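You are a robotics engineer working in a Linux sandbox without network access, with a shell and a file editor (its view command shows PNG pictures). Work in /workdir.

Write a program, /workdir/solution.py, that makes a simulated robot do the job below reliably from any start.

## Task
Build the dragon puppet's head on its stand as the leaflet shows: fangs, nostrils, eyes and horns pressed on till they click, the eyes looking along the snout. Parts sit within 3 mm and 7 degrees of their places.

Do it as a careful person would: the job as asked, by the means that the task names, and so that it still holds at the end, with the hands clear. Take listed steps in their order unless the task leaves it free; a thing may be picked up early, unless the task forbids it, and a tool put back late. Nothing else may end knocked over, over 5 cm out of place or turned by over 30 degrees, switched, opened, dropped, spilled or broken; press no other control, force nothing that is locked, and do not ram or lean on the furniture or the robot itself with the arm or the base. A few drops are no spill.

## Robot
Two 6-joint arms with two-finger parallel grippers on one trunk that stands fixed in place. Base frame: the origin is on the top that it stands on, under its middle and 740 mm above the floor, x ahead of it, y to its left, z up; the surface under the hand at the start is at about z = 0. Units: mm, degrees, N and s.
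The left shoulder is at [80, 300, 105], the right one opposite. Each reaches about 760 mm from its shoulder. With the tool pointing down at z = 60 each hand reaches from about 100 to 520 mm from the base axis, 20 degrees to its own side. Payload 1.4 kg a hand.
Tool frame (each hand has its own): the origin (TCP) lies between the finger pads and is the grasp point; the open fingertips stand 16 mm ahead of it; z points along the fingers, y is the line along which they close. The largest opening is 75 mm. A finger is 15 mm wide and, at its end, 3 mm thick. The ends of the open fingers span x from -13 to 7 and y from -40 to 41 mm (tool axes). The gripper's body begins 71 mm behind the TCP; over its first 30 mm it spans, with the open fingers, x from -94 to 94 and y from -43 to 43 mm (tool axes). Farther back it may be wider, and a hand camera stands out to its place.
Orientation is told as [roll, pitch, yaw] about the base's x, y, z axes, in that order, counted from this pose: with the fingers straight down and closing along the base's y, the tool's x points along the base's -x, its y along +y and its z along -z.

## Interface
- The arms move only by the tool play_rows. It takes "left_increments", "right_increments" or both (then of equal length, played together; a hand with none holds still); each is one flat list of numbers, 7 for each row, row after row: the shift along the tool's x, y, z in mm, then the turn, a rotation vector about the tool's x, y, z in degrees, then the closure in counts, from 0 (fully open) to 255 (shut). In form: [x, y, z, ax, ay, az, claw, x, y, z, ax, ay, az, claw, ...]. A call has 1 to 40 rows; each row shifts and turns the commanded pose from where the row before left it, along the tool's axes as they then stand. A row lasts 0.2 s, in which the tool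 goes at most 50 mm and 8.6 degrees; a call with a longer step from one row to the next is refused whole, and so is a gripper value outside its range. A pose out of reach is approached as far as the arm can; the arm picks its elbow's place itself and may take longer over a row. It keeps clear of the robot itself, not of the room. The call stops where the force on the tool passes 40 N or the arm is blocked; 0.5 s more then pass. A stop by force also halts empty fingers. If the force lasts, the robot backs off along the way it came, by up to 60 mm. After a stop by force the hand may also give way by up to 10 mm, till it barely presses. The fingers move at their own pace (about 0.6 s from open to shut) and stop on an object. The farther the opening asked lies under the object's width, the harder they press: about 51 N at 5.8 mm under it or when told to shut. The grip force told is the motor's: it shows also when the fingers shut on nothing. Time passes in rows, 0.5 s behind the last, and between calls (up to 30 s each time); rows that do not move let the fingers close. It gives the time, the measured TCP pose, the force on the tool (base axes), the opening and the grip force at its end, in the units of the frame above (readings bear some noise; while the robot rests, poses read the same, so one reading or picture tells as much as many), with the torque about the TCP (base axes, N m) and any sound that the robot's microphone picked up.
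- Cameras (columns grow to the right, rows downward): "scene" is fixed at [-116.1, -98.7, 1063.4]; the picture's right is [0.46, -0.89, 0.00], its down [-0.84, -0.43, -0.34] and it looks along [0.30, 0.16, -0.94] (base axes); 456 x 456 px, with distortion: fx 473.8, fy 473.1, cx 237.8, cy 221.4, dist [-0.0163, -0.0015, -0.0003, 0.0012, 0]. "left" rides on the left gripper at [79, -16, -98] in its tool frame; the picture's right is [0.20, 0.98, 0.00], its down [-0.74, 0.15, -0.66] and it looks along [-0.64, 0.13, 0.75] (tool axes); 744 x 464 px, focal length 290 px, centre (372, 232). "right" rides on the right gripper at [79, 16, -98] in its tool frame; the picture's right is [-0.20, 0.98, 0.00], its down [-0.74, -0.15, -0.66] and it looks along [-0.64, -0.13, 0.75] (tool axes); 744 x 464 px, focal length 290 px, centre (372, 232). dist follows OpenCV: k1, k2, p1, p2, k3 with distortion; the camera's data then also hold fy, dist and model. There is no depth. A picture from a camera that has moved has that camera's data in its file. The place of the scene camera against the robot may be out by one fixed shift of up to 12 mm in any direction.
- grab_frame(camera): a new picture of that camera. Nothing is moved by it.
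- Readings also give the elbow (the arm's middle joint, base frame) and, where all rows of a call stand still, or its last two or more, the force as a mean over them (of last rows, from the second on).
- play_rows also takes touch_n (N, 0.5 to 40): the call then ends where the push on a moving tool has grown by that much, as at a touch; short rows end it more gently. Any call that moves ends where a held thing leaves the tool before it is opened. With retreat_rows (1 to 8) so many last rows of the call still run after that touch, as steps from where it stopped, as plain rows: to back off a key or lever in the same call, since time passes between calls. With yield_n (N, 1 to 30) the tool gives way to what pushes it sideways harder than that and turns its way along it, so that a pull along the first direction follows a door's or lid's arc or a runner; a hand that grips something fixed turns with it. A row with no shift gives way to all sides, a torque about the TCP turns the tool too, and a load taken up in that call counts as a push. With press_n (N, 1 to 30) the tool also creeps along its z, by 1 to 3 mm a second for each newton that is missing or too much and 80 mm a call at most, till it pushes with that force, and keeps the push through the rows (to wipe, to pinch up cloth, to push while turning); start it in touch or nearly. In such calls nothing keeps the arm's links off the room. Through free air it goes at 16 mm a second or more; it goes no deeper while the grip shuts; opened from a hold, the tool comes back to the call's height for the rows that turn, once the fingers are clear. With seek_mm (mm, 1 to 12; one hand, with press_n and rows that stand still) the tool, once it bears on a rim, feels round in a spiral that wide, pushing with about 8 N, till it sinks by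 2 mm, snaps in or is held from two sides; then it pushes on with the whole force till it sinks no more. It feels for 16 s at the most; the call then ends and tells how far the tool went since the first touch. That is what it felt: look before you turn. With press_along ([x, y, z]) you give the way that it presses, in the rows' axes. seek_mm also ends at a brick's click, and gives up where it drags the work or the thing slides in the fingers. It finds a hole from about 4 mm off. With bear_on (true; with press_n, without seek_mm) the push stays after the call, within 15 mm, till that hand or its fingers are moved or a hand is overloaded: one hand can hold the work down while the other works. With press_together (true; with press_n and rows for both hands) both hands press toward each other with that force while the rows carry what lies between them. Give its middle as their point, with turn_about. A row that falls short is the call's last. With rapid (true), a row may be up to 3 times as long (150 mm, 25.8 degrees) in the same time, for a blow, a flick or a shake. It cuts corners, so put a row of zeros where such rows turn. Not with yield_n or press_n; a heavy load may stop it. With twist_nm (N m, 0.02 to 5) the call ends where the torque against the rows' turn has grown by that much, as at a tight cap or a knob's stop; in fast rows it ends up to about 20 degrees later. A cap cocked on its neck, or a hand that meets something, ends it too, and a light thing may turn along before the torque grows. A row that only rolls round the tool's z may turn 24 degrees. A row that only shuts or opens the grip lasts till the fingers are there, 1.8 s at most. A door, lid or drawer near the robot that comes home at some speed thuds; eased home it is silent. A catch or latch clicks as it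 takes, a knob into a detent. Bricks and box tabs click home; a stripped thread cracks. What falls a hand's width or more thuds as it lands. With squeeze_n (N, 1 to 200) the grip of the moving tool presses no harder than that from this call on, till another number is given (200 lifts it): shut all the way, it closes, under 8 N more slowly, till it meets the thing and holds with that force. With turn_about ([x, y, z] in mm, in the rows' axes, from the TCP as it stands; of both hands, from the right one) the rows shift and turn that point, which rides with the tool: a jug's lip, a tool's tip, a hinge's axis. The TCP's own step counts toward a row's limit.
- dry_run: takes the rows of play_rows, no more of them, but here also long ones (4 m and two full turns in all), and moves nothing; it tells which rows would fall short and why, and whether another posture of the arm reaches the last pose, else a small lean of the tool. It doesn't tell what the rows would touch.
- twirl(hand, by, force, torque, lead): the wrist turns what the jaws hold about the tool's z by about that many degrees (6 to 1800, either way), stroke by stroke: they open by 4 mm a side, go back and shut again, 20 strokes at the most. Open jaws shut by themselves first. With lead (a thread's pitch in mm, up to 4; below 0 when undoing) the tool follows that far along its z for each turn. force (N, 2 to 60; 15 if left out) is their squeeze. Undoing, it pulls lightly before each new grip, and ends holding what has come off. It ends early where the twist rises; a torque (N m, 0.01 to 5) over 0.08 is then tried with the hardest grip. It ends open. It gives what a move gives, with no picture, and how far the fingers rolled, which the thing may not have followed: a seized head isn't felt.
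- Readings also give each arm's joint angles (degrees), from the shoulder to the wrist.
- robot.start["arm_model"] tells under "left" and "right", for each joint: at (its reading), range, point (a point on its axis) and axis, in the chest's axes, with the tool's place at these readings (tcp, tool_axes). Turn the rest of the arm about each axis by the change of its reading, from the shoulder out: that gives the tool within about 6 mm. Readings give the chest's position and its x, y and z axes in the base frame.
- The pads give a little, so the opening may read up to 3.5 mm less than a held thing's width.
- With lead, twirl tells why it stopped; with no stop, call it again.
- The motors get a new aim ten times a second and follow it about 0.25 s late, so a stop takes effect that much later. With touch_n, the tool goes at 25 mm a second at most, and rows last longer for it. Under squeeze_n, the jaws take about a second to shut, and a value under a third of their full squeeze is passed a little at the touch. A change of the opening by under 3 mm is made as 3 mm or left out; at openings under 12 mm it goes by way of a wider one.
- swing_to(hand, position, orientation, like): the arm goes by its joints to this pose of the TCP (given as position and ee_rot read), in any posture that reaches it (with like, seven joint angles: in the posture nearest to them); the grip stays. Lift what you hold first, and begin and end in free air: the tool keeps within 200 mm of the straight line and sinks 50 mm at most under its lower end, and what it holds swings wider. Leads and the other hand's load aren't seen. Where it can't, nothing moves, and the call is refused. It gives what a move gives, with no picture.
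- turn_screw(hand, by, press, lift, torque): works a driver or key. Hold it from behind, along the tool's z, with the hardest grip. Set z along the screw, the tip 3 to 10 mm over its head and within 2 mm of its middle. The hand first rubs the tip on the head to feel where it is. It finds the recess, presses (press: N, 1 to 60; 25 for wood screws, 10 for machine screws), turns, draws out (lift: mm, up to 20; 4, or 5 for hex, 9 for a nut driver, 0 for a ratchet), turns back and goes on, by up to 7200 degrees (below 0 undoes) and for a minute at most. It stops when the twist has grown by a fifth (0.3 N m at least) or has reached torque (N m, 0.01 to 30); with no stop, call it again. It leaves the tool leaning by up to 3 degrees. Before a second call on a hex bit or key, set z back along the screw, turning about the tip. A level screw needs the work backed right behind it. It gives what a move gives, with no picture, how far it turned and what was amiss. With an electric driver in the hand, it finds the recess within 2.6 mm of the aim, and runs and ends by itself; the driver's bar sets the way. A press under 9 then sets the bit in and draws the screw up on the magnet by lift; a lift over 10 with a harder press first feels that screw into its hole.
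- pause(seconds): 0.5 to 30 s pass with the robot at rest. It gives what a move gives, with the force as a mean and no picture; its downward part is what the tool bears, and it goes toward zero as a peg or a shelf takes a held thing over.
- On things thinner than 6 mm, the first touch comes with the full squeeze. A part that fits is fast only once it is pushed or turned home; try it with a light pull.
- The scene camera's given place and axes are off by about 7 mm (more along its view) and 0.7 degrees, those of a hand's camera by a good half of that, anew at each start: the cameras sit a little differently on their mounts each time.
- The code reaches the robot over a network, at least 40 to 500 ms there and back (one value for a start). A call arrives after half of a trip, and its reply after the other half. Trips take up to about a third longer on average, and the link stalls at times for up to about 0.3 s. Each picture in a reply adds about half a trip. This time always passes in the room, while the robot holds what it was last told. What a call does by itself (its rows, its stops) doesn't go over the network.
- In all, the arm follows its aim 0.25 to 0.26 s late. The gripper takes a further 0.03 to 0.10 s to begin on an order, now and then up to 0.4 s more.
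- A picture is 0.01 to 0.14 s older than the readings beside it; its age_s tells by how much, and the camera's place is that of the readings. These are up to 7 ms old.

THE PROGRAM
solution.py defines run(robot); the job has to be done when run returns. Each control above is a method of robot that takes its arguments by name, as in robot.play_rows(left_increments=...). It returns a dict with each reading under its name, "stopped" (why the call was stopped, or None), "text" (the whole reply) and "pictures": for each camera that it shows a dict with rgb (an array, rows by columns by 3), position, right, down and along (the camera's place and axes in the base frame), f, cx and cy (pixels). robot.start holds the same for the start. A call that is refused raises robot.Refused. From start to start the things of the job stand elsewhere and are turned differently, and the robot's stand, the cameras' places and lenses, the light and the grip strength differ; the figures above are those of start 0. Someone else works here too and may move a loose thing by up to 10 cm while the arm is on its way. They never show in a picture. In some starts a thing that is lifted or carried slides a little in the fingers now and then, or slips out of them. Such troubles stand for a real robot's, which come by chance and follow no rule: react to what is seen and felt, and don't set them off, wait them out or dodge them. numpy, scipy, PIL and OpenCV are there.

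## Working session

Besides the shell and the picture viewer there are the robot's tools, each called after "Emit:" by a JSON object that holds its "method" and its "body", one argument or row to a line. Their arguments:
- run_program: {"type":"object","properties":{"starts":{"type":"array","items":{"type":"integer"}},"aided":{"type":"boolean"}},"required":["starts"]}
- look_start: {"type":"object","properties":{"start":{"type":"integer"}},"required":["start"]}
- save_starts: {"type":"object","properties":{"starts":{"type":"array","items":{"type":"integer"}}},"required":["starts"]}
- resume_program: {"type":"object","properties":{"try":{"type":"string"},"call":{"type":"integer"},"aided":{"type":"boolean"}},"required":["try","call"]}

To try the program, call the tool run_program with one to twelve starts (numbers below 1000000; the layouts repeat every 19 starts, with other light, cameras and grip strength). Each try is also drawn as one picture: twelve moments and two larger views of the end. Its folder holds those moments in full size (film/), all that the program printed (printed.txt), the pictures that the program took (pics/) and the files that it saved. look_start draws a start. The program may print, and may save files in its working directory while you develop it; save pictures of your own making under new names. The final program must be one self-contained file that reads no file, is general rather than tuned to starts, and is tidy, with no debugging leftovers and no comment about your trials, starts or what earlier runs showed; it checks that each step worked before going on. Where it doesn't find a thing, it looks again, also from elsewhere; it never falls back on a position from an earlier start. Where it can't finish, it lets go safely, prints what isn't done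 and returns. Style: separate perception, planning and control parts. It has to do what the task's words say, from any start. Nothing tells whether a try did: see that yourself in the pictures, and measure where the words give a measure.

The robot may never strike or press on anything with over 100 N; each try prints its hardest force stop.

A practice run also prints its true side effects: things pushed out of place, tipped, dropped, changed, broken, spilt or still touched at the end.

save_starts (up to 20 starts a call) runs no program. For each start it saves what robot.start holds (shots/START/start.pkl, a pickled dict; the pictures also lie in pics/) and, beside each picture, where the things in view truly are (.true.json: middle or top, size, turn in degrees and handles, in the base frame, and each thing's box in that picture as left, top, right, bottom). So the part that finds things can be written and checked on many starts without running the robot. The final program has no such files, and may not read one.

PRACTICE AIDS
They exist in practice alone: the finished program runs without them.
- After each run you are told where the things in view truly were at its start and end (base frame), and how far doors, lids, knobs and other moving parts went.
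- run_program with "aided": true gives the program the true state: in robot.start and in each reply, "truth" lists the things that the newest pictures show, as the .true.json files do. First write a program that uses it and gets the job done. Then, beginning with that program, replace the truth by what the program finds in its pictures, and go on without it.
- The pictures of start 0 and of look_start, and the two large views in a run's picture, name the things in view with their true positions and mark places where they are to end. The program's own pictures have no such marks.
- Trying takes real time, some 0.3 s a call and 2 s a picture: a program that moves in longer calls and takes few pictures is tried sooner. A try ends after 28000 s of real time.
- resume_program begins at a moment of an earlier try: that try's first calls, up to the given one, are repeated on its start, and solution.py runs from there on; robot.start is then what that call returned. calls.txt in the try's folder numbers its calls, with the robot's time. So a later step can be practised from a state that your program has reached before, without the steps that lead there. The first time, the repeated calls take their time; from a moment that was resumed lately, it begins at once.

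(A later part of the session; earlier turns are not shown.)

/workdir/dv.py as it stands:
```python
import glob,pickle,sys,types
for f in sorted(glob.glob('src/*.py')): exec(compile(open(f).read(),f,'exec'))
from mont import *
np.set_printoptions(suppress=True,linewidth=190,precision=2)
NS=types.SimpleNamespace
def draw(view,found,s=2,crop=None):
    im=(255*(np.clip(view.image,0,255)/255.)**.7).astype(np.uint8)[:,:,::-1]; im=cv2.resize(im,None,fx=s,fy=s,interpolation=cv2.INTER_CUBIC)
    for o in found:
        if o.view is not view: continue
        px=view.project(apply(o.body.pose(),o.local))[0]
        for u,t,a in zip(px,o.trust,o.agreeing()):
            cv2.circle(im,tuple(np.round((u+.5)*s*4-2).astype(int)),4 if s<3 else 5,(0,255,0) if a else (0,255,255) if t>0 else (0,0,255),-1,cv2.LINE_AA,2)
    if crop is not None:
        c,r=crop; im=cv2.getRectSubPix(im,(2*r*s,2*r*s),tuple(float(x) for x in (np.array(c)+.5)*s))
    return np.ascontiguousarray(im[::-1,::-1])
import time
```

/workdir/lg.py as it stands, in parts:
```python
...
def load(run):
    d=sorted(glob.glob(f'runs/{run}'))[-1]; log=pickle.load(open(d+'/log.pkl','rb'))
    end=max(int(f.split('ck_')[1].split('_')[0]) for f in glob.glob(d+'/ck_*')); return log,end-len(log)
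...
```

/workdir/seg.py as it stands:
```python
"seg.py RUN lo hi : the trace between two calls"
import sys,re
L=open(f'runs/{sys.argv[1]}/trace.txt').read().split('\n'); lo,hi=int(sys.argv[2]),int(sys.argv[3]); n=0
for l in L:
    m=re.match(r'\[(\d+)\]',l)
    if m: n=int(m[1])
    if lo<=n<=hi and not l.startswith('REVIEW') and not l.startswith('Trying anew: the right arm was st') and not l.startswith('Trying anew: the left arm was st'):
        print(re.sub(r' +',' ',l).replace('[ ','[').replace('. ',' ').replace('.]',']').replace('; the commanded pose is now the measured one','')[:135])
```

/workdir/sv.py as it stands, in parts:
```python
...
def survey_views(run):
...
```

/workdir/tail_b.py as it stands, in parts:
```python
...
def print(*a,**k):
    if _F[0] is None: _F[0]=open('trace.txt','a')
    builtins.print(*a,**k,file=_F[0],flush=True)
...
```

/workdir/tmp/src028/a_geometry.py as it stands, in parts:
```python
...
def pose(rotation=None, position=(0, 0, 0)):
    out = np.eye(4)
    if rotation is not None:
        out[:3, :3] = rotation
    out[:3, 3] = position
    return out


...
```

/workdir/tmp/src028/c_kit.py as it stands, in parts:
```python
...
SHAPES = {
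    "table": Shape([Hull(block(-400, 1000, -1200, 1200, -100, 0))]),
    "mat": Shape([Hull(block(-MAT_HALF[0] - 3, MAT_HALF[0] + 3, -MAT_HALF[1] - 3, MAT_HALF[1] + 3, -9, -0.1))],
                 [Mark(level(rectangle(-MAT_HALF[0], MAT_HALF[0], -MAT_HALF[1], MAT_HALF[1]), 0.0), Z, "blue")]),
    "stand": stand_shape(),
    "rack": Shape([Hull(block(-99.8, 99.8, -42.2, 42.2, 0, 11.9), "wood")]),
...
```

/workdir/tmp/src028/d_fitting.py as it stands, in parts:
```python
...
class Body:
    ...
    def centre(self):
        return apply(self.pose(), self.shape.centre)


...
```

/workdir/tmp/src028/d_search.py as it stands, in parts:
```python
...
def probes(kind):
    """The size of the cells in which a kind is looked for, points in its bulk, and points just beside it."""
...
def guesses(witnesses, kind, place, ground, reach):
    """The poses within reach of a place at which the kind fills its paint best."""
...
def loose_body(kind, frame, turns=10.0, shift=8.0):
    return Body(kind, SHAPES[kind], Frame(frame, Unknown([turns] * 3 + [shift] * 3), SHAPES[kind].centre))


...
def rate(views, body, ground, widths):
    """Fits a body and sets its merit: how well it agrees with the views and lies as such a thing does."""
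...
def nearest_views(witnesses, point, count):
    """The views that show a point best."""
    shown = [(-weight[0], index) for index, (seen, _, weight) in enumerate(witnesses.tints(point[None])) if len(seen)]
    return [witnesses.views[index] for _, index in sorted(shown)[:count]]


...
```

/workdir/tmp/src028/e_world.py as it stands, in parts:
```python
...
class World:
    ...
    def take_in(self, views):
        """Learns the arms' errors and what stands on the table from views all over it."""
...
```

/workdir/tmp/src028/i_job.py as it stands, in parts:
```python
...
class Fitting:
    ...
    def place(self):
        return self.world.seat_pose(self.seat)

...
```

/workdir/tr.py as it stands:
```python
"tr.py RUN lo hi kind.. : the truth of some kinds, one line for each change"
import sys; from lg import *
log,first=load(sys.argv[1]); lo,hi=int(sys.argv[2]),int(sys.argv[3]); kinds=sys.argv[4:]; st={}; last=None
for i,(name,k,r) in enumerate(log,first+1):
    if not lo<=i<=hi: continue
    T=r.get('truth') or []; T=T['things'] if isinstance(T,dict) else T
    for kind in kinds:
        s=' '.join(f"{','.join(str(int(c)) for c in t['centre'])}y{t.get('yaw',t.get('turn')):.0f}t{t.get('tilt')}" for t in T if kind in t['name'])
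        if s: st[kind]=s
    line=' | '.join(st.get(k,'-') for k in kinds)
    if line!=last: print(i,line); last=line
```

View /workdir/tmp/a.png

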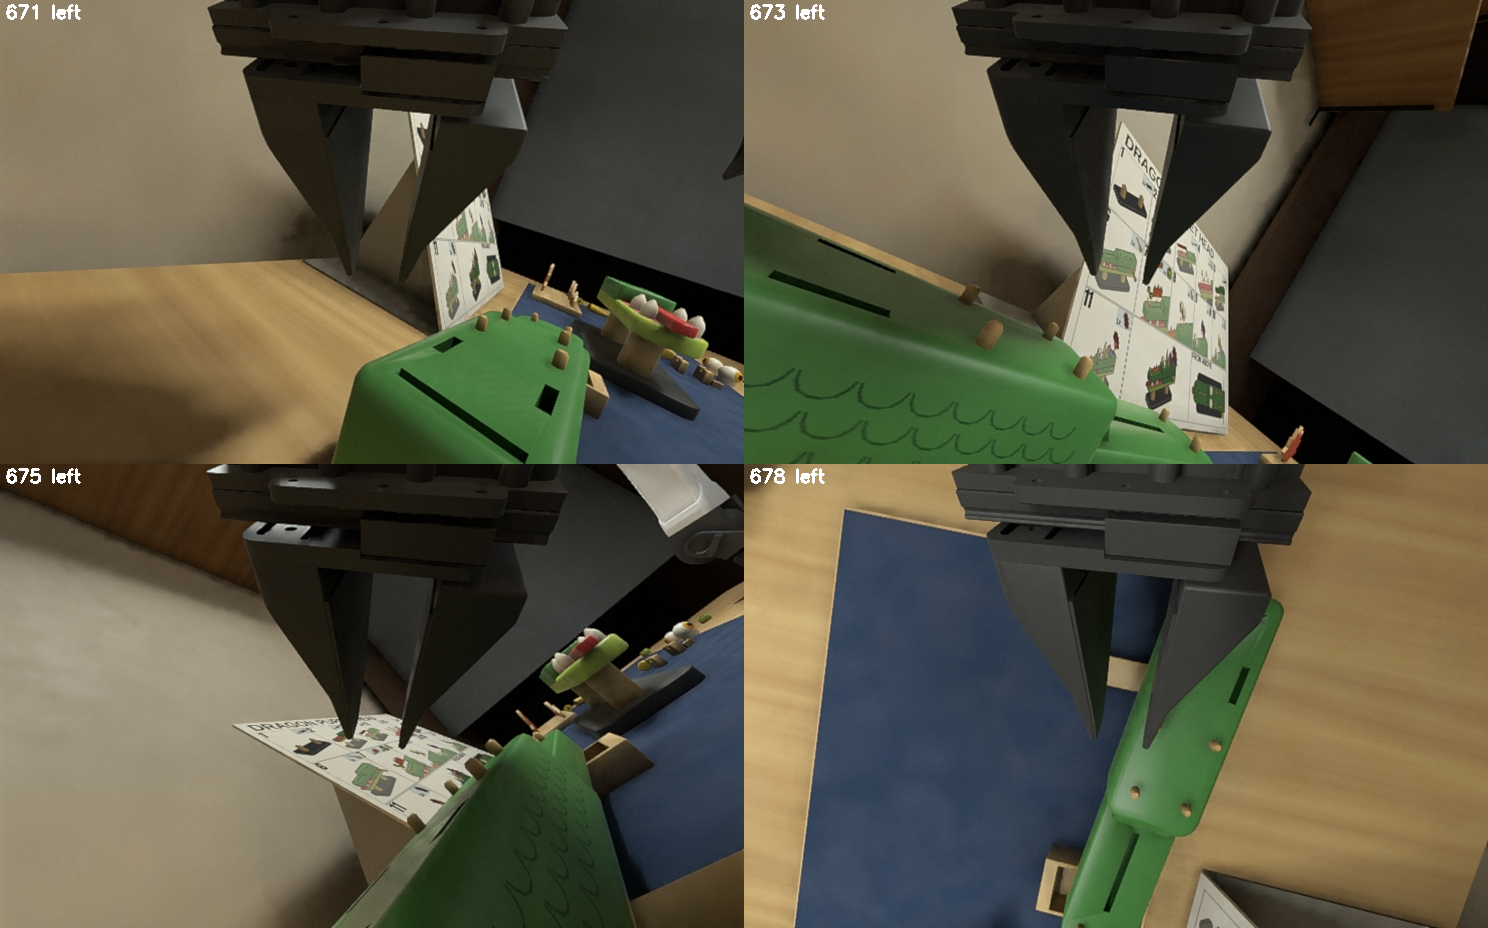

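```bash
cd /workdir && export OMP_NUM_THREADS=1 OPENBLAS_NUM_THREADS=1 && cat sv.py | head -30; sed -n 252,298p src/f_space.py; grep -n -A6 "^def leaning\|^def rolled" src/c_kit.py
```

```text
"sv.py RUN.. : the survey of a logged try, done anew offline"
import sys,json; from rp import *
def survey_views(run):
    r=Replay(run); cks=sorted(glob.glob(r.dir+'/ck_*'),key=lambda f:int(f.split('ck_')[1].split('_')[0])); n=int(cks[0].split('ck_')[1].split('_')[0])
    old=resume(run,cks[0])[0]; first=r.log[0][2]
    def pic(c):
        j=json.load(open(f'{r.dir}/pics/000_{c}.json')); return dict(j,rgb=cv2.imread(f'{r.dir}/pics/000_{c}.png')[:,:,::-1])
    start=dict(first,pictures={c:pic(c) for c in ('left','right','scene')})
    w=World(start)
    for s in SIDES: w.errors[s].mount=old.world.errors[s].mount
    w.place_mat([w.scene_view(start['pictures']['scene'])]); arms={s:Arm(None,s,first) for s in SIDES}; views=[]
    for i in range(n):
        d=r.reply(i)
        if r.log[i][0]=='play_rows':
            for a in arms.values(): a.read(d)
        else: s=r.log[i][1]['camera']; views.append(w.hand_view(d['pictures'][s],arms[s],arms[OTHER[s]]))
    return w,views
if __name__=='__main__':
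    for run in sys.argv[1:]:
        w,views=survey_views(run); t=time.time(); w.take_in(views)
        print(run,*[f'{b.kind[:3]}{b.merit*100:.0f}'+(str(b.centre()[:2].round().astype(int).tolist()).replace(' ','') if b.merit<.5 and b.kind!='leaflet' else '') for b in w.landmarks[1:]+w.loose if b.merit<.55 or b.kind in('eye','fang')],dict(w.missing()),flush=True)
def telling(view, bodies, placed, origin):
    """What a view tells of a common turn (radians, about origin) and shift of the bodies: an information matrix."""
    total = np.zeros((6, 6))
    for body in bodies:
        outline = Outline(view, body, placed, spacing=4.0, most=90)
        if len(outline.local):
            outline.targets = outline.pixels
            rows = outline.misfit()[1]
            rows[:, :3] -= np.cross(origin, rows[:, 3:])
            total += rows.T @ rows / 0.5 ** 2 / (1 + len(rows) / 30)
    return total


def telling_views(space, opening, part, anchors, around, count, taken=(), room=ROOMY):
    """Postures from which an arm's camera tells most about where a part lies against the anchors.

    around lists all bodies that may be in the way, and taken the views that there are already.
    """
    errors, shape = space.errors, part.shape
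    keys = apply(part.pose(), shape.points[shape.points[:, 2] < 12] if anchors else shape.points)
    origin = keys.mean(0)
    levers = np.concatenate([np.cross(np.eye(3), (keys - origin)[:, None]), np.tile(np.eye(3), (len(keys), 1, 1))], 1)
    worth = (levers @ levers.transpose(0, 2, 1)).mean(0) + np.diag([40.0] * 3 + [0.0] * 3)
    placed = [(body.shape, body.pose()) for body in around]

    def gain(view, placed):
        own = telling(view, [part], placed, origin)
        rest = telling(view, anchors, placed, origin) + np.diag([0.004 ** -2] * 3 + [0.7 ** -2] * 3)
        return own - own @ np.linalg.solve(own + rest, own)

    known = np.diag([0.08 ** -2] * 3 + [3.0 ** -2] * 3)
    known = known + sum(gain(view, [(body.shape, body.pose()) for body in view.bodies]) for view in taken)
    near = 95 + 0.4 * shape.radius
    joints, cameras = (found[:700] for found in viewpoints(errors, origin[None], (near, near + 130), 8, 20000))
    clear = np.nonzero(space.clearance(joints, opening) > room)[0][:70]
    gains = []
    for camera in cameras[clear]:
        hand = hand_bodies(Frame(camera @ inverse(errors.mount)), opening)
        gains.append(gain(View(BLANK, 290.0, (372, 232), Frame(camera)), placed + [(body.shape, body.pose()) for body in hand]))
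    postures = []
    while gains and len(postures) < count:
        best = int(np.argmin([np.trace(worth @ np.linalg.inv(known + each)) for each in gains]))
        postures.append(joints[clear[best]])
        known = known + gains[best]
        apart = norm(cameras[clear, :3, 3] - cameras[clear[best], :3, 3]) > 50
        clear, gains = clear[apart], list(itertools.compress(gains, apart))
    return postures
147:def leaning(*angles):
148-    """Own directions that point up when a thing is tipped about its y axis by these angles."""
149-    return [turn(angle * Y) @ Z for angle in angles]
150-
151-
152:def rolled(*angles):
153-    return [turn(angle * X) @ Z for angle in angles]
154-
155-
156-# How a kind is looked for: the paints of its bulk, its own directions that may point up, the heights
157-# over the ground at which it may lie, and heights at which its paint then shows.
158-Looks = collections.namedtuple("Looks", "paints ups lifts levels")
```

```bash
cd /workdir && export OMP_NUM_THREADS=1 OPENBLAS_NUM_THREADS=1 && cat > tmp/g2.py <<'E'
import sys
from sv import *
import dv
run=sys.argv[1]
w,views=survey_views(run)
G=guesses.__globals__
_rec=G['recognise']
def rec(witnesses,kind,place,ground,reach):
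    if kind=='skull':
        print('place',place.round(),reach)
        for f in guesses(witnesses,kind,place,ground,reach):
            b=loose_body(kind,f); c=b.centre().round(); vs=nearest_views(witnesses,b.centre(),7); first=max(6.0,2.4*probes(kind)[0])
            rate(vs,b,ground,np.geomspace(first,2.5,4)); print('  ',c,f[:3,0].round(2),f[:3,2].round(2),'->',b.centre().round(),b.pose()[:3,0].round(2),b.pose()[:3,2].round(2),round(b.merit,2),len(vs))
    return _rec(witnesses,kind,place,ground,reach)
G['recognise']=rec
w.take_in(views)
print([(b.kind,b.centre().round(),round(b.merit,2)) for b in w.loose if b.kind in('skull','jaw')], w.mat.pose()[:3,3], SHAPES['skull'].centre,SHAPES['skull'].radius)
pickle.dump(None,open('tmp/x.pkl','wb'))
E
PYTHONPATH=.:$PYTHONPATH python3 tmp/g2.py 030_start15
```

```text
place [456. 183.   7.] 69.65081769578862
   [486. 193.  49.] [0.09 1.   0.  ] [-0.  0. -1.] -> [484. 186.  54.] [0.08 1.   0.01] [-0.08  0.02 -1.  ] 0.31 7
   [486. 193.  45.] [0.09 1.   0.  ] [-0.31  0.03 -0.95] -> [484. 185.  53.] [0.08 1.   0.01] [-0.08  0.02 -1.  ] 0.32 7
   [486. 193.  46.] [0.09 1.   0.  ] [-0.59  0.05 -0.81] -> [486. 189.  46.] [0.05 1.   0.06] [-0.56  0.08 -0.83] 0.17 7
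   [486. 183.  40.] [-0.17 -0.98  0.  ] [-0.8   0.14  0.59] -> [484. 185.  41.] [-0.16 -0.99  0.03] [-0.52  0.11  0.85] 0.13 7
   [476. 193.  40.] [0.09 1.   0.  ] [ 0.81 -0.07  0.59] -> [482. 187.  31.] [0.09 1.   0.  ] [ 0.65 -0.06  0.76] 0.11 7
   [486. 193.  45.] [0.09 1.   0.  ] [ 0.31 -0.03 -0.95] -> [483. 188.  48.] [ 0.09  1.   -0.03] [ 0.51 -0.07 -0.86] 0.25 7
   [486. 183.  44.] [-0.17 -0.98  0.  ] [-0.58  0.1   0.81] -> [483. 184.  44.] [-0.12 -0.99  0.01] [0.09 0.   1.  ] 0.64 7
place [519. 294.   2.] 69.65081769578862
   [499. 234.  41.] [0.17 0.98 0.  ] [-0.  0. -1.] -> [491. 227.  52.] [ 0.12  0.99 -0.01] [-0.09 -0.   -1.  ] 0.29 7
   [489. 234.  45.] [0.09 1.   0.  ] [-0.31  0.03 -0.95] -> [488. 227.  54.] [0.09 1.   0.01] [-0.1   0.02 -0.99] 0.28 7
   [489. 234.  41.] [0. 1. 0.] [-0.  0. -1.] -> [487. 225.  52.] [ 0.1   0.99 -0.03] [-0.01 -0.03 -1.  ] 0.19 7
   [489. 234.  46.] [0.09 1.   0.  ] [-0.59  0.05 -0.81] -> [494. 229.  42.] [0.09 1.   0.01] [-0.5   0.05 -0.86] 0.14 7
   [489. 234.  53.] [0.09 1.   0.  ] [ 0.31 -0.03 -0.95] -> [488. 225.  50.] [ 0.13  0.99 -0.05] [ 0.37 -0.1  -0.93] 0.18 7
   [489. 234.  46.] [0.09 1.   0.  ] [ 0.59 -0.05 -0.81] -> [487. 223.  46.] [ 0.1  1.  -0. ] [ 0.73 -0.07 -0.68] 0.22 7
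   [489. 234.  45.] [0.09 1.   0.  ] [-0.81  0.07 -0.59] -> [492. 228.  43.] [0.08 1.   0.05] [-0.74  0.09 -0.67] 0.02 7
place [476.  70.   9.] 69.65081769578862
   [476. 130.  46.] [-0.09 -1.    0.  ] [ 0.59 -0.05 -0.81] -> [474. 129.  49.] [-0.1  -0.99 -0.02] [ 0.88 -0.08 -0.47] 0.23 7
   [476. 110.  42.] [-0.17 -0.98  0.  ] [-0.94  0.17 -0.31] -> [475. 102.  38.] [-0.08 -0.99 -0.14] [-0.95  0.12 -0.29] -0.03 7
   [466. 130.  50.] [-0.09 -1.    0.  ] [ 0.95 -0.08 -0.31] -> [475. 137.  49.] [-0.1  -0.99 -0.02] [ 0.88 -0.08 -0.48] 0.23 7
   [476. 130.  45.] [-0.17 -0.98  0.  ] [-0.8   0.14 -0.59] -> [484. 134.  38.] [-0.11 -0.99  0.02] [-0.66  0.06 -0.75] 0.04 7
   [476. 130.  40.] [-0.26 -0.97  0.  ] [-0.78  0.21  0.59] -> [482. 137.  34.] [-0.15 -0.99 -0.05] [-0.68  0.07  0.73] -0.01 7
   [476. 130.  45.] [-0.09 -1.    0.  ] [ 0.81 -0.07 -0.59] -> [475. 130.  49.] [-0.1  -0.99 -0.02] [ 0.88 -0.08 -0.47] 0.23 7
   [476. 130.  45.] [-0.09 -1.    0.  ] [ 0.31 -0.03 -0.95] -> [478. 129.  41.] [-0.1  -0.99 -0.05] [ 0.68 -0.03 -0.73] 0.14 7
[('skull', array([482., 185.,  43.]), np.float64(0.64)), ('jaw', array([375., 231.,  28.]), np.float64(0.68))] [ 359.87 -103.38    9.  ] [-0.2   0.   31.95] 127.30163539157724
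```

```bash
cd /workdir && python3 seg.py 030_start24 900 1790 | cut -c1-110 | grep -v "^ missing\|found" | head -80
```

```text
[910] aligned [0.4 1.1 8.3] [0.2 0.2 0 ] F [0 -2 -1] 
[911] lowered [-0.2 -0.7 0.6] [-0.1 0.3 -0 ] F [0 0 3] 
[913] inserted [0.2 -0.6 1.7] [0.2 -0.1 0.3] F [0 0 3] 
[915] AFRESH right
[916] AFRESH right
[917] AFRESH right
Trying anew: the right arm does not get there.
[922] nostril left seat 2.8 lean 11 11 w 15.8 29.8 at [365 181 122] to [365 181 122]
[946] pressed [0.5 0.2 2 ] [-1.2 0.3 -0.2] F [-0 0 2] ['snap']
 r12@162.0 l7@144.8 l12@144.6 l16@143.2 l2@144.1 r2@166.1
CHECK nostril 0.76 [-1.1 -0 0 0.1 -0.1 0.7] 0.9 [-0.1 -0.2 0.5 -0.9 0.3 0.6]
[959] eye right ground 3.1 lean 41 40 w 23.8 37.8 at [381 -278 8] to [299 -120 9]
[993] eye left seat 0.7 lean 19 19 w 23.8 37.8 at [297 -121 10] to [391 74 142]
[1023] aligned [-0.2 -0.5 10 ] [-0.2 0.4 -0.9] F [-1 0 1] 
[1024] lowered [-0.1 -0.2 0.9] [-0.3 0.4 -0.2] F [2 -1 4] 
[1026] inserted [0 -0.6 1.1] [-0.5 0.1 0 ] F [2 -1 4] 
[1030] pressed [0.2 -0.5 0.1] [-0.5 0.2 0.4] F [0 0 1] ['snap']
 l8@162.9 l14@162.6 l17@161.4 l1@162.1
CHECK eye 0.28 [-0 -0.3 -0.8 0.2 -0.2 -0.2] 0.5 [-0.1 -0.2 0.3 -0.8 0.3 0.1]
[1042] eye left seat 1.8 lean 29 29 w 23.8 32.8 at [125 -111 0] to [361 74 141]
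[1076] aligned [0.3 -0.3 9.2] [-0.1 0.1 0 ] F [-2 1 -1] 
[1077] lowered [-0.6 -0.1 1.3] [-0.3 0.4 -0 ] F [1 1 2] 
[1079] inserted [-0.1 -0.5 1.2] [0.1 0.1 0.1] F [1 1 2] 
[1087] pressed [-7.3 -21.7 65.9] [-14.9 5.8 -0.7] F [-0 -0 0] 
 l7@161.3 l11@160.9 l11@160.9 l12@160.9 l12@160.9 l10@160.9 l12@160.9 l1@218.1
[1089] EVENT thud None
CHECK eye 0.0 [0 0 0 0 0 0] 0.0 [-0.2 -0.3 0.4 -1 0.2 0.8]
[1094] AFRESH left
CHECK eye 0.01 [-0 0.5 0.1 1.4 1.7 -1.1] 2.6 [-0.4 -0.2 0.4 -0.6 0.8 0.5]
CHECK eye 0.02 [-0.4 0.8 0.4 3.3 0.4 1.9] 4.1 [-0.2 -0 0.3 -1.7 0.4 0.3]
[1101] FORGET eye
[1117] SWEPT 7
[1130] AFRESH right
[1131] SWEPT 6
Trying anew: the eye is not where it was.
[1154] SWEPT 7
[1169] SWEPT 6
[1228] SWEPT 28
[1243] SWEPT 6
Trying anew: the eye is not where it was.
[1266] SWEPT 7
[1282] SWEPT 6
[1341] SWEPT 28
[1357] SWEPT 6
[1373] SWEPT 6
Trying anew: the eye is not where it was.
[1401] SWEPT 7
[1417] SWEPT 6
[1455] AFRESH right
[1476] SWEPT 28
[1493] SWEPT 6
[1509] SWEPT 6
[1569] SWEPT 28
[1585] SWEPT 6
[1600] SWEPT 6
[1608] eye left seat 2.1 lean 27 67 w 23.8 37.8 at [395 61 150] to [360 74 141]
[1643] aligned [0.3 0.4 9.7] [0.1 -0.5 0.1] F [-0 -0 1] 
[1646] wiggled [0.6 -2.8 7.8] [-1.1 0.7 0.7] F [0 1 0] 
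[1647] lowered [-1.2 -3.8 7.3] [-1.6 0.9 0.5] F [0 0 1] 
[1649] JUMP eye 2 [0.1 -0.8 0.2 8.8 0.5 3.3]
[1656] aligned [-0.2 -0.2 8.3] [0 -0.2 -0.3] F [-0 0 -1] 
[1657] lowered [-1.1 -0.6 0.2] [-0.2 0.2 0.1] F [0 1 1] 
[1659] inserted [-1.5 -0.3 0.7] [0.3 0.3 -0 ] F [0 1 1] 
[1661] EVENT thud None
CHECK eye 0.1 [0 -0.2 0.1 0.1 5.4 -3.3] 6.3 [-0.1 -0.1 0.5 -0.9 0.6 0.5]
CHECK eye 0.03 [0.1 -0.4 0.2 1.1 1.1 1.9] 2.6 [0.2 -0.4 0.6 -1.9 0.5 0.3]
CHECK eye 0.01 [-0 -0.1 0.6 2 0.3 0.4] 2.2 [0.6 -0.1 0.4 -1.9 1.1 0.7]
[1673] FORGET eye
[1689] SWEPT 7
[1707] eye right ground 6.1 lean 28 41 w 23.8 37.8 at [305 114 17] to [282 -303 11]
[1740] eye right seat 1.0 lean 41 40 w 23.8 37.8 at [282 -303 9] to [360 73 142]
[1768] aligned [-0 -0.7 9.5] [-0 -0.2 -0 ] F [0 -0 0] 
[1769] lowered [-0.1 -0.2 1.1] [-0.1 -0.1 -0 ] F [1 0 2] 
[1771] inserted [-0.1 -0.3 1.2] [-1.4 0.1 -0.5] F [1 0 2] 
CHECK eye 0.44 [0.1 0 0.4 0.2 0.3 1.3] 1.4 [0.2 -0.1 0.3 -1.3 0.3 0.2]
[1776] eye left seat 2.8 lean 17 17 w 23.8 37.8 at [361 74 143] to [361 74 141]
```

```bash
cd /workdir && python3 lg.py 030_start24 1076 1092 | cut -c1-130; python3 tr.py 030_start24 1076 1800 eye | awk 'NR<16 || (NR>25 && NR<50)'; python3 - <<'E'
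import pickle,numpy as np
np.set_printoptions(suppress=True,precision=2,linewidth=200)
L=pickle.load(open('/workdir/runs/030_start24/log.pkl','rb'))
for i in range(1079,1087):
    n,k,d=L[i]; t=d['text'].split('\n')
    print(i+1,np.array(k['left_increments']).reshape(-1,7)[0,:6],d['left_joint angles'],[x[:150] for x in t if not x.startswith(('left_','right_','chest','t:','truth','truly','left joints'))][:6])
E
```

```text
1076 pic r
1077 l 9 12mm [352.3 100.5 161.7] o 22.2 F [1. 1. 2.]   
1078 pic l
1079 pic r
1080 l 10 21mm [351.7 100.6 161.3] o 22.1 F [0. 1. 7.]   
1081 l 7 15mm [351.1 100.6 160.9] o 22.1 F [-1.  0. 11.]   
1082 l 8 14mm [351.1 100.6 160.9] o 22.1 F [-0.  1. 11.]   
1083 l 7 14mm [351.1 100.6 160.9] o 22.1 F [ 0.  0. 12.]   
1084 l 7 13mm [351.1 100.6 160.9] o 22.1 F [-1.  1. 12.]   
1085 l 6 10mm [351.2 100.6 160.9] o 22.1 F [-0.  0. 10.]   
1086 l 5 8mm [351.2 100.6 160.9] o 22.1 F [ 0.  0. 12.]   
1087 l 37 96mm [371.2  95.3 218.1] o 22.2 F [-0. -0.  0.]   
1088 l 25 61mm [373.6  95.7 278.4] o 22.2 F [ 0. -0.  1.]   
1089 l 3 0mm [374.2  95.4 279.4] o 33.2 F [0. 0. 0.] thud  
1090 l 22 90mm [334.4 102.4 349.3] o 33.2 F [-0.  1. -1.]   
1091 pic l
1092 pic r
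1076 385,91,155y-91t0
1087 385,90,155y-91t0
1794 385,91,155y-91t0
1080 [ 2.12  0.55  1.55 -0.36  0.51  0.28] [40.9, 16.0, 0.0, 78.0, 78.6, 116.7, 60.7] []
1081 [ 2.34  0.6   1.82 -0.41  0.51  0.29] [41.0, 16.1, 0.0, 77.8, 78.9, 116.6, 60.8] []
1082 [ 1.85  0.42  1.48 -0.36  0.45  0.22] [41.0, 16.1, 0.0, 77.8, 78.9, 116.6, 60.8] []
1083 [ 2.05  0.52  1.74 -0.41  0.52  0.25] [41.0, 16.1, 0.0, 77.8, 78.9, 116.6, 60.8] []
1084 [ 1.98  0.51  1.72 -0.41  0.53  0.23] [41.0, 16.1, 0.0, 77.8, 78.9, 116.6, 60.8] []
1085 [ 1.91  0.51  1.69 -0.42  0.53  0.22] [41.0, 16.1, 0.0, 77.8, 78.9, 116.6, 60.8] []
1086 [ 1.83  0.49  1.68 -0.42  0.53  0.21] [41.0, 16.1, 0.0, 77.8, 78.9, 116.6, 60.8] []
1087 [-1.82 -0.5  -1.65  0.43 -0.53 -0.2 ] [42.1, 7.6, 0.0, 78.6, 70.4, 122.1, 59.2] []
```

```bash
cd /workdir; python3 seg.py 030_start10 1400 1600 | cut -c1-125; python3 tr.py 030_start10 1440 1543 frill | tail -22; python3 seg.py 030_start15 2330 2600 | cut -c1-125; python3 tr.py 030_start15 2400 2520 frill | tail -12
```

```text
[1404] JUMP frill 1 [-0 -3.9 -0.4 -2.6 -0.2 -0.7]
[1404] frill right seat 0.3 lean 21 16 w 4.0 18.0 at [473 -292 37] to [377 -119 133]
[1410] found [0.56 0.65] [0.2 -0.1 -0.1 0.8 0 -0.2]
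[1421] aligned [-0.4 0.4 11.9] [-0.2 0.1 -0.4] F [-1 -0 -1] 
[1423] lowered [0.9 -0.5 -0.2] [-0.1 0.2 0.1] F [1 1 2] 
[1425] inserted [-0.5 0.5 -0.4] [-0.2 -0.2 0.2] F [1 1 2] 
CHECK frill 0.58 [0.2 3 -0.2 1.7 0.6 -0.1] 3.6 [-1.1 0 -0.5 -1.5 0.3 0.2]
[1430] frill right seat 0.7 lean 14 14 w 4.0 18.0 at [377 -120 133] to [377 -120 133]
CHECK frill 0.0 [0 0 0 0 0 0] 0.0 [-1.2 -0.1 -0.4 -0.7 0.3 0.4]
CHECK frill 0.36 [0 3.6 0 1.2 0.4 -0.2] 3.4 [-1.2 0.3 -0.2 -0.7 0.1 -0.7]
[1470] SWEPT 6
FINAL fang0 fang0 fang68 fang73 pin57 crest77 nostril61 nostril60 eye42 eye44 ear74 ear72 horn52 horn57 frill21
CHECK fang 0.0 [0 0 0 0 0 0] 0.0 [-0.2 0.1 0.4 -0.7 0.4 -0.5]
CHECK fang 0.52 [-0.2 0.4 -0.3 1.8 -1.2 1.5] 2.7 [-1.1 -0 0.4 -0.4 -0.2 -0.4]
CHECK fang 0.0 [0 0 0 0 0 0] 0.0 [-0.2 0.1 0.4 -0.8 0.5 -0.4]
CHECK fang 0.45 [0.2 -0 0.1 -1.5 0.2 -0.4] 1.5 [-0.5 -0.1 0.5 -0.8 -0.1 -0.2]
CHECK pin 0.82 [-0.1 0.3 0.6 0.4 0.9 -0.2] 1.2 [-0 0.2 0.4 -1 0.5 -0.3]
CHECK frill 0.5 [0.1 4.4 0 1.6 0.4 -0.4] 4.2 [-0.7 -0.2 -0.3 -0.5 -0 0.1]
CHECK frill 0.46 [0.2 3.8 -0 1.4 0.4 -0.2] 3.7 [-0.8 0.2 -0.4 -0.2 -0.2 -0.4]
[1484] frill right seat 0.7 lean 15 15 w 4.0 18.0 at [377 -119 133] to [377 -119 133]
CHECK frill 0.23 [0.1 4.3 0.1 1.6 0.5 -0.3] 4.2 [-0.6 -0.2 -0.2 -0.3 -0.1 0.1]
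Trying anew: no clear path.
[1490] frill right seat 3.2 lean 19 19 w 4.0 18.0 at [378 -119 132] to [378 -119 132]
CHECK frill 0.13 [-0 -0 -0.4 0.5 -0.1 -0.1] 1.0 [-0.8 -0 -0.1 -0.5 0.3 0.2]
CHECK frill 0.46 [-0.4 3.3 0 1 0.3 -0.1] 3.0 [-0.4 -0.2 0 -0.4 0.3 -0 ]
[1532] SWEPT 6
FINAL fang0 fang0 fang60 fang63 pin54 crest64 nostril68 nostril64 eye48 eye52 ear82 ear56 horn67 horn75 frill29
CHECK fang 0.0 [0 0 0 0 0 0] 0.0 [-0.1 0.1 0.4 -0.7 0.2 -0.4]
CHECK fang 0.51 [-0.5 0.7 -0.2 0.5 0.2 0.4] 0.8 [-0.4 0.2 0.6 -0.2 -0.5 0.2]
CHECK fang 0.0 [0 0 0 0 0 0] 0.0 [-0.1 0.1 0.4 -0.7 0.3 -0.3]
CHECK fang 0.28 [-0.8 -0.4 0.1 0.4 -0 0.1] 0.5 [-0.8 -0.1 0.5 -0.5 0.5 -0.2]
CHECK pin 0.74 [-0 0.1 0.6 0.3 0.9 -0.6] 1.3 [-0 0.5 0.3 -0.7 0.3 -0.4]
CHECK frill 0.57 [-0 2.8 -0.2 0.9 0.4 -0.5] 2.7 [-0.4 -0.4 0.2 -0.8 0.6 0.3]
cpu 257 calls 1543

1440 370,-118,168y180t5
1447 370,-120,168y180t0
1448 370,-119,168y180t0
1449 370,-117,168y180t5
1492 370,-118,168y180t4
1494 370,-117,168y180t5
1507 370,-118,168y-180t2
1509 370,-117,168y-180t3
[2344] pressed [0.2 -0.7 0 ] [0 -0.1 0.1] F [-1 -1 -0] ['snap']
 r8@160.5 r11@159.0 r1@160.5
CHECK horn 0.72 [-0.7 0.3 0 -0.3 0.8 0.6] 1.3 [1 -0 -0.2 -0.7 -0.6 0.6]
[2355] frill right seat 0.5 lean 16 16 w 4.0 18.0 at [477 -393 13] to [380 -218 133]
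[2377] found [0 0.55] [0.2 -0 0.4 0.5 0 -0.7]
[2381] aligned [0.1 -0.5 12.1] [0.1 0 0.5] F [0 -0 0] 
[2383] lowered [0.4 0.4 -0.3] [0 0.2 0 ] F [2 0 3] 
[2385] inserted [0.5 0.5 -0.4] [-0.2 -0.4 -0.1] F [2 0 3] 
CHECK frill 0.63 [0.2 -4.6 -0.2 -2.9 0.5 -0.5] 5.7 [0.7 -0.2 -0 0 -0.7 0.4]
[2390] frill right seat 0.6 lean 11 11 w 4.0 18.0 at [380 -217 133] to [380 -217 133]
CHECK frill 0.46 [0.1 -4.2 -0.3 -2.3 0.7 -0 ] 4.8 [0.7 -0.6 -0 -0.6 -0.5 0.3]
Trying anew: no clear path.
[2398] frill right seat 3.1 lean 12 12 w 4.0 18.0 at [380 -218 132] to [380 -218 132]
CHECK frill 0.48 [0.1 -4.1 -0.1 -2.5 0.7 -0.3] 5.0 [0.8 -0.4 -0.2 -0.9 -0.7 0.4]
Trying anew: no clear path.
[2405] frill left seat 4.1 lean 84 84 w 4.0 18.0 at [380 -218 132] to [380 -218 132]
CHECK frill 0.66 [-0.2 -4.7 0.1 -2.6 0.7 -0.2] 5.5 [0.7 0.3 0.4 0.1 -0.2 0.9]
Trying anew: no clear path.
[2411] frill right seat 4.7 lean 19 19 w 4.0 13.0 at [381 -217 134] to [381 -217 134]
[2415] AFRESH right
[2416] AFRESH right
[2442] pressed [-0.9 0.4 0.2] [0.3 0.3 -0.9] F [-1 0 -0] 
 l13@141.6 r7@169.5 r8@168.1 r14@167.7 r16@166.1 r1@169.5 l1@147.4
CHECK frill 0.5 [-0.1 -0 0.1 0.7 -0.2 -0.6] 1.0 [1.1 -0.3 -0.3 -0.9 -0.9 1.1]
[2463] SWEPT 6
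FINAL fang0 fang0 fang57 fang53 pin13 crest70 nostril49 nostril52 eye45 eye47 ear6 ear69 horn55 horn71 frill29
CHECK fang 0.0 [0 0 0 0 0 0] 0.0 [1.1 0.1 -0 -0.6 -0.8 0.5]
CHECK fang 0.35 [0.7 0.5 -0.1 -0.2 -0.4 0.9] 1.0 [0 -0 0.2 0.3 -1.1 -0 ]
CHECK fang 0.0 [0 0 0 0 0 0] 0.0 [1 0.2 -0.1 -0.6 -0.7 0.8]
CHECK fang 0.39 [-0.2 0.1 0.1 0.3 -0.1 1 ] 1.1 [-0.4 0.2 0.1 0.1 -0.7 0.3]
CHECK pin 0.68 [0.1 0.2 -0.3 0.4 3.8 -0.6] 3.9 [1.2 0.5 -0.1 -0.5 -0.7 0.7]
CHECK pin 0.82 [-1.2 -0.5 -0.3 0.5 3.4 -0.3] 3.7 [0.6 -0.2 -0.1 0.3 0 0.7]
CHECK ear 0.51 [-4 -1.1 0.3 -0.4 1.4 0 ] 3.1 [-0.4 0.4 -0.5 -1.1 -1 0.6]
CHECK ear 0.64 [-3.5 -0.5 0.2 -0.8 0.8 -0.6] 2.5 [-1.2 0.5 -0.4 -0.3 -0.4 -0.2]
CHECK frill 0.54 [-0.3 2.9 -0.3 0.9 0.5 -0.4] 2.7 [-0.4 0.3 -0.4 -1.2 -1 0.4]
[2480] pin right seat 2.7 lean 79 79 w 15.8 29.8 at [397 -207 92] to [401 -207 92]
[2493] wiggled [0.1 -0.3 -1 ] [0 0.2 0.2] F [-1 0 1] 
[2495] worked [-0.8 1.3 -0 ] [0.9 0.9 -0 ] F [-1 0 1] 
CHECK pin 0.59 [0.3 -0 -0.5 -0.1 0.4 -0.8] 1.1 [-0.3 0.1 0.3 -0.1 -0.6 0.5]
[2515] SWEPT 6
FINAL fang26 fang36 fang34 fang31 crest76 nostril59 nostril61 eye50 eye48 ear67 ear53 horn54 horn61 frill16 pin57
CHECK frill 0.47 [-0.3 4.4 0.1 1.5 0.5 -0.4] 4.2 [-1.1 0.1 -0.5 -0.9 0.1 0.6]
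CHECK frill 0.49 [0.1 3.8 0.1 1.3 0.4 -0.2] 3.6 [-1.4 0.4 -0.5 -0.8 0.1 -0.5]
CHECK pin 0.77 [0.3 0 0.2 0.2 0.8 0.3] 1.0 [1.2 0.2 0.4 0.1 -0.8 0.6]
py", line 3384, in <lambda>
 run=guarded(lambda b,extra:through(b))
 ~~~~~~~^^^
 File "solution.py", line 3378, in through
 try: b.build()
 ~~~~~~~^^
 File "solution.py", line 3249, in build
 self.mount(seat)
 ~~~~~~~~~~^^^^^^
 File "solution.py", line 3371, in mount
 _mount(b,seat); _EV[-1]=f'{seat.kind[:2]}{b.rig.robot.n-n}'
 ~~~~~~^^^^^^^^
 File "solution.py", line 3215, in mount
 self.comes_off(self.advance, seat)
 ~~~~~~~~~~~~~~^^^^^^^^^^^^^^^^^^^^
 File "solution.py", line 3202, in comes_off
 step(*arguments)
 ~~~~^^^^^^^^^^^^
 File "solution.py", line 3331, in g
 if before: before(s,*a)
 ~~~~~~^^^^^^
 File "solution.py", line 3361, in _before
 if time.time()-_T0>_LIMIT: raise TimeoutError('dev limit')
 ^^^^^^^^^^^^^^^^^^^^^^^^^^^^^^^
TimeoutError: dev limit

taken
cpu 391 calls 2519

2426 371,-219,169y0t1
2429 371,-220,169y0t1
2435 371,-219,169y0t1
2436 370,-219,169y0t1
2437 370,-220,168y0t0
2439 371,-220,169y0t2
2440 371,-220,170y0t2
2443 370,-220,170y0t2
2444 369,-218,168y-1t5
2445 369,-219,168y-1t3
2448 369,-218,168y-1t3
2492 370,-217,168y0t5
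```

```bash
cd /workdir && python3 lg.py 030_start10 1422 1429 | cut -c1-130; python3 lg.py 030_start10 1444 1451 | cut -c1-130; python3 tr.py 030_start10 1420 1430 frill; python3 lg.py 030_start15 2382 2388 | cut -c1-130;  python3 tr.py 030_start15 2380 2390 frill; for s in 5 7 8 12 13 16 17 24; do echo $s $(grep "CHECK frill" runs/030_start$s/trace.txt | sed 's/  */ /g' | cut -d' ' -f3-11 | cut -d']' -f1 | tr '\n' '|'); done
```

```text
1422 r 8 8mm [ 382.3 -117.8  177.5] o 2.9 F [1. 0. 0.]   
1423 r 7 9mm [ 383.3 -118.2  173.2] o 2.9 F [1. 1. 2.]   
1424 pic r
1425 pic l
1426 r 3 4mm [ 382.4 -118.2  173.3] o 2.9 F [-1. -1. -0.]   
1427 r 3 0mm [ 382.6 -118.3  173.4] o 18.1 F [-2. -1. -2.]   
1428 r 13 30mm [ 372.8 -119.   198.7] o 18.1 F [-0. -0. -1.]   
1429 pic r
1444 r 4 2mm [ 373.3 -116.8  172.2] o 18.1 F [1. 1. 0.]   
1445 r 4 2mm [ 372.7 -116.9  172.2] o 18.1 F [-2. -1. -1.]   
1446 r 4 1mm [ 373.3 -117.1  171.6] o 18.1 F [ 1. -0.  0.]   
1447 r 3 0mm [ 373.1 -117.9  171.6] o 2.9 F [-0.  0. -0.]   
1448 r 3 1mm [ 373.2 -118.1  171.5] o 2.9 F [-0.  0.  2.]   
1449 r 3 0mm [ 373.2 -118.1  171.5] o 18.1 F [2. 1. 1.]   
1450 r 13 27mm [ 366.6 -117.3  198.8] o 18.1 F [-1. -0. -1.]   
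1451 pic r
1420 371,-120,180y180t0
1422 370,-120,172y180t0
1423 371,-120,168y180t0
1426 370,-120,168y180t0
1427 370,-118,168y180t5
2382 r 8 8mm [ 379.9 -219.5  173.1] o 3.0 F [1. 0. 0.]   
2383 r 8 9mm [ 379.3 -218.6  165.4] o 3.0 F [2. 0. 3.]   
2384 pic r
2385 pic l
2386 r 3 4mm [ 378.8 -217.9  165.6] o 3.0 F [ 0. -0. -0.]   
2387 r 3 0mm [ 378.5 -218.   165.7] o 18.2 F [ 1. -0.  1.]   
2388 r 13 31mm [ 370.7 -217.6  193.5] o 18.2 F [-1. -1. -0.]   
2380 370,-218,180y1t0
2382 370,-219,176y0t0
2383 369,-219,168y0t0
2387 369,-222,168y0t5
5 0.7 [-0.7 -0.1 0.4 -0.2 -0.1 -0.4|
7 0.66 [ 0.1 -4. -0.4 -2.5 0.5 -0.3|0.0 [0. 0. 0. 0. 0. 0.|0.52 [ 0. 1.4 -0.2 0.3 0.5 -0.3|
8 0.63 [ 0.3 -0.6 -0.5 -0.5 -0.2 -0.4|
12 0.55 [-1.2 0.2 0.6 -0.4 -0.7 -0.4|
13 0.66 [ 0.2 3.9 0.1 1.2 0.3 -0.7|0.0 [0. 0. 0. 0. 0. 0.|0.38 [ 0.4 -0.3 0.5 -0.7 0. -0.1|
16 0.41 [-0.1 -0.1 -0.6 -0.5 0.3 2.2|0.0 [0. 0. 0. 0. 0. 0.|0.54 [ 0. 4. -0. 1. -1.4 -1.1|0.45 [ 0.2 4. 0.1 1.9 -1. -0.8|0.53 [ 0.2 3.5 0.4 1.4 -0.7 -0.3|0.5 [-0.1 4.4 0. 0.4 -0.9 -0.6|0.5 [ 0.2 4.5 -0. 1.7 -0.6 -0.4|0.58 [-0.3 4.1 0.1 1.5 -0.1 -0.1|0.0 [0. 0. 0. 0. 0. 0.|0.71 [-0. -0.2 -0.2 -0.8 -0.4 -0.4|0.48 [ 0.3 -0.3 -0.1 -0.8 -0.2 -0.4|
17 0.5 [ 0.2 1. -1.4 -0.3 -1. -0.9|0.6 [ 0.1 4.5 -0.2 1.7 0.2 -0.5|0.38 [ 0.2 4.7 0.3 1.9 -0.1 -0.9|0.37 [-0.2 4. -0.2 1.4 0.4 -0.3|0.0 [0. 0. 0. 0. 0. 0.|0.7 [-0.2 4. -0.2 1.3 0.2 -0.5|0.0 [0. 0. 0. 0. 0. 0.|0.75 [-0.1 -0.1 -0.4 -0.7 0.2 -0.3|
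24 0.52 [ 0.6 -0.2 -1.1 -0.1 0.7 -0.2|
```

```bash
cd /workdir && python3 seg.py 030_start2 945 965 | cut -c1-110; python3 lg.py 030_start2 950 957 | cut -c1-100; python3 seg.py 030_start8 240 265 | cut -c1-110; python3 lg.py 030_start8 248 259 | cut -c1-100; grep -h "^Trying" runs/030_*/trace.txt | sed 's/left\|right//; s/stopped in row.*hand)//' | sort | uniq -c | sort -rn | cut -c1-130
```

```text
[947] aligned [0.1 0.2 9.4] [0.6 -0 0 ] F [-0 1 -0] 
[948] lowered [0.4 -0.3 1.9] [-0.3 -0.1 0.1] F [1 -1 2] 
[950] inserted [-0.3 -0.3 2.4] [-0.4 -0.3 -0.1] F [1 -1 2] 
[954] AFRESH left
[957] EVENT None stopped in row 1 (left hand): the force on the tool passed its limit at 40 N (the readings ar
[957] AFRESH left
[957] LOST left [380 191 160]
[958] eye left seat 0.7 lean 14 14 w 23.8 37.8 at [382 194 142] to [382 194 142]
[964] AFRESH left
950 pic r
951 l 10 23mm [386.1 188.  167.1] o 22.1 F [-0.  0.  6.]   
952 l 8 18mm [385.8 187.1 166.3] o 22.1 F [-1.  0. 11.]   
953 l 7 16mm [385.4 186.3 165.1] o 22.1 F [-0.  2. 16.]   
954 l 7 16mm [385.4 186.4 164.9] o 22.1 F [ 1.  0. 18.]   REACH
955 l 4 3mm [385.6 187.5 165.2] o 22.1 F [ 1. -1. 17.]   
956 l 3 2mm [385.3 186.9 165.3] o 22.1 F [ 0.  1. 18.]   
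957 l 3 0mm [385.3 186.7 162.1] o 33.0 F [-2.  1. -0.]  stopped in row 1 (left hand): the force on t
[245] aligned [1.4 0.9 7.9] [0.2 -0.3 0.3] F [-1 2 -0] 
[246] lowered [-0.6 -0.8 1.9] [-0.3 0.2 0.1] F [0 0 2] 
[248] inserted [-0.6 -0.6 2.6] [-0.7 0.3 0.1] F [0 0 2] 
[253] AFRESH left
Trying anew: a pose is out of the left arm's reach.
[258] AFRESH left
[260] fang right seat 3.1 lean 17 17 w 12.0 26.0 at [388 -3 82] to [388 -3 82]
CHECK fang 0.03 [0 0.1 -0 0.5 0 -0.7] 0.8 [-0.3 -0.1 0.2 -0.3 0.6 0.1]
CHECK fang 0.03 [0.6 1.2 0 -0 -0.1 -1.9] 2.1 [-0.2 -0.2 0.3 -0.1 0.3 0.5]
248 pic r
249 l 11 30mm [383.  -12.7 109.9] o 10.4 F [ 2. -0.  7.]   
250 l 8 22mm [381.6 -13.5 108.8] o 10.4 F [-1.  2. 11.]   
251 l 8 21mm [380.9 -13.8 107.7] o 10.4 F [ 1.  0. 17.]   
252 l 8 20mm [382.6 -12.8  98.3] o 10.4 F [ 1.  0. 19.]   
253 l 9 25mm [382.1 -12.3  95.8] o 10.4 F [ 1.  1. 22.]   REACH
254 l 6 13mm [383.2 -13.   98.4] o 10.4 F [-1.  1. 19.]   
255 l 5 11mm [382.4 -12.1  96.1] o 10.4 F [ 0.  2. 21.]   
256 l 3 0mm [382.7  -6.8  95.9] o 25.5 F [ 1.  2. 21.]   
257 l 13 32mm [382.7  -7.6  99.4] o 25.5 F [ 4.  2. 12.]   
258 l 31 662mm [413.4 380.6 336.4] o 25.5 F [ 1. -1.  3.]   REACH
259 l 12 130mm [307.  441.7 375.4] o 25.5 F [ 0. -0.  1.]   
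     22 Trying anew: no way to carry the ear.
      9 Trying anew: the  arm was stopped: : the arm was blocked; the commanded pose is now the measured one.
      8 Trying anew: no clear path.
      5 Trying anew: the skull is not where it was.
      5 Trying anew: the  arm has met something.
      4 Trying anew: there is no room for a hand to push.
      4 Trying anew: the  arm was stopped: : the arm was blocked (hand on something outside); the commanded pose is now the measur
      3 Trying anew: the fang is not where it was.
      3 Trying anew: the eye is not where it was.
      2 Trying anew: the  arm was stopped: : the held thing left the tool; the commanded pose is now the measured one.
      2 Trying anew: the  arm was stopped: : the force on the tool passed its limit at 40 N (the readings are from after the stop)
      2 Trying anew: the  arm is held back.
      2 Trying anew: a pose is out of the  arm's reach.
      1 Trying anew: the nostril is not where it was.
      1 Trying anew: the nostril is no longer there.
      1 Trying anew: the jaw is no longer there.
      1 Trying anew: the fang is not in the grip.
      1 Trying anew: the fang is no longer there.
      1 Trying anew: the  arm does not get there.
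      1 Trying anew: no way to get at the pin.
      1 Trying anew: no way to carry the frill.
```

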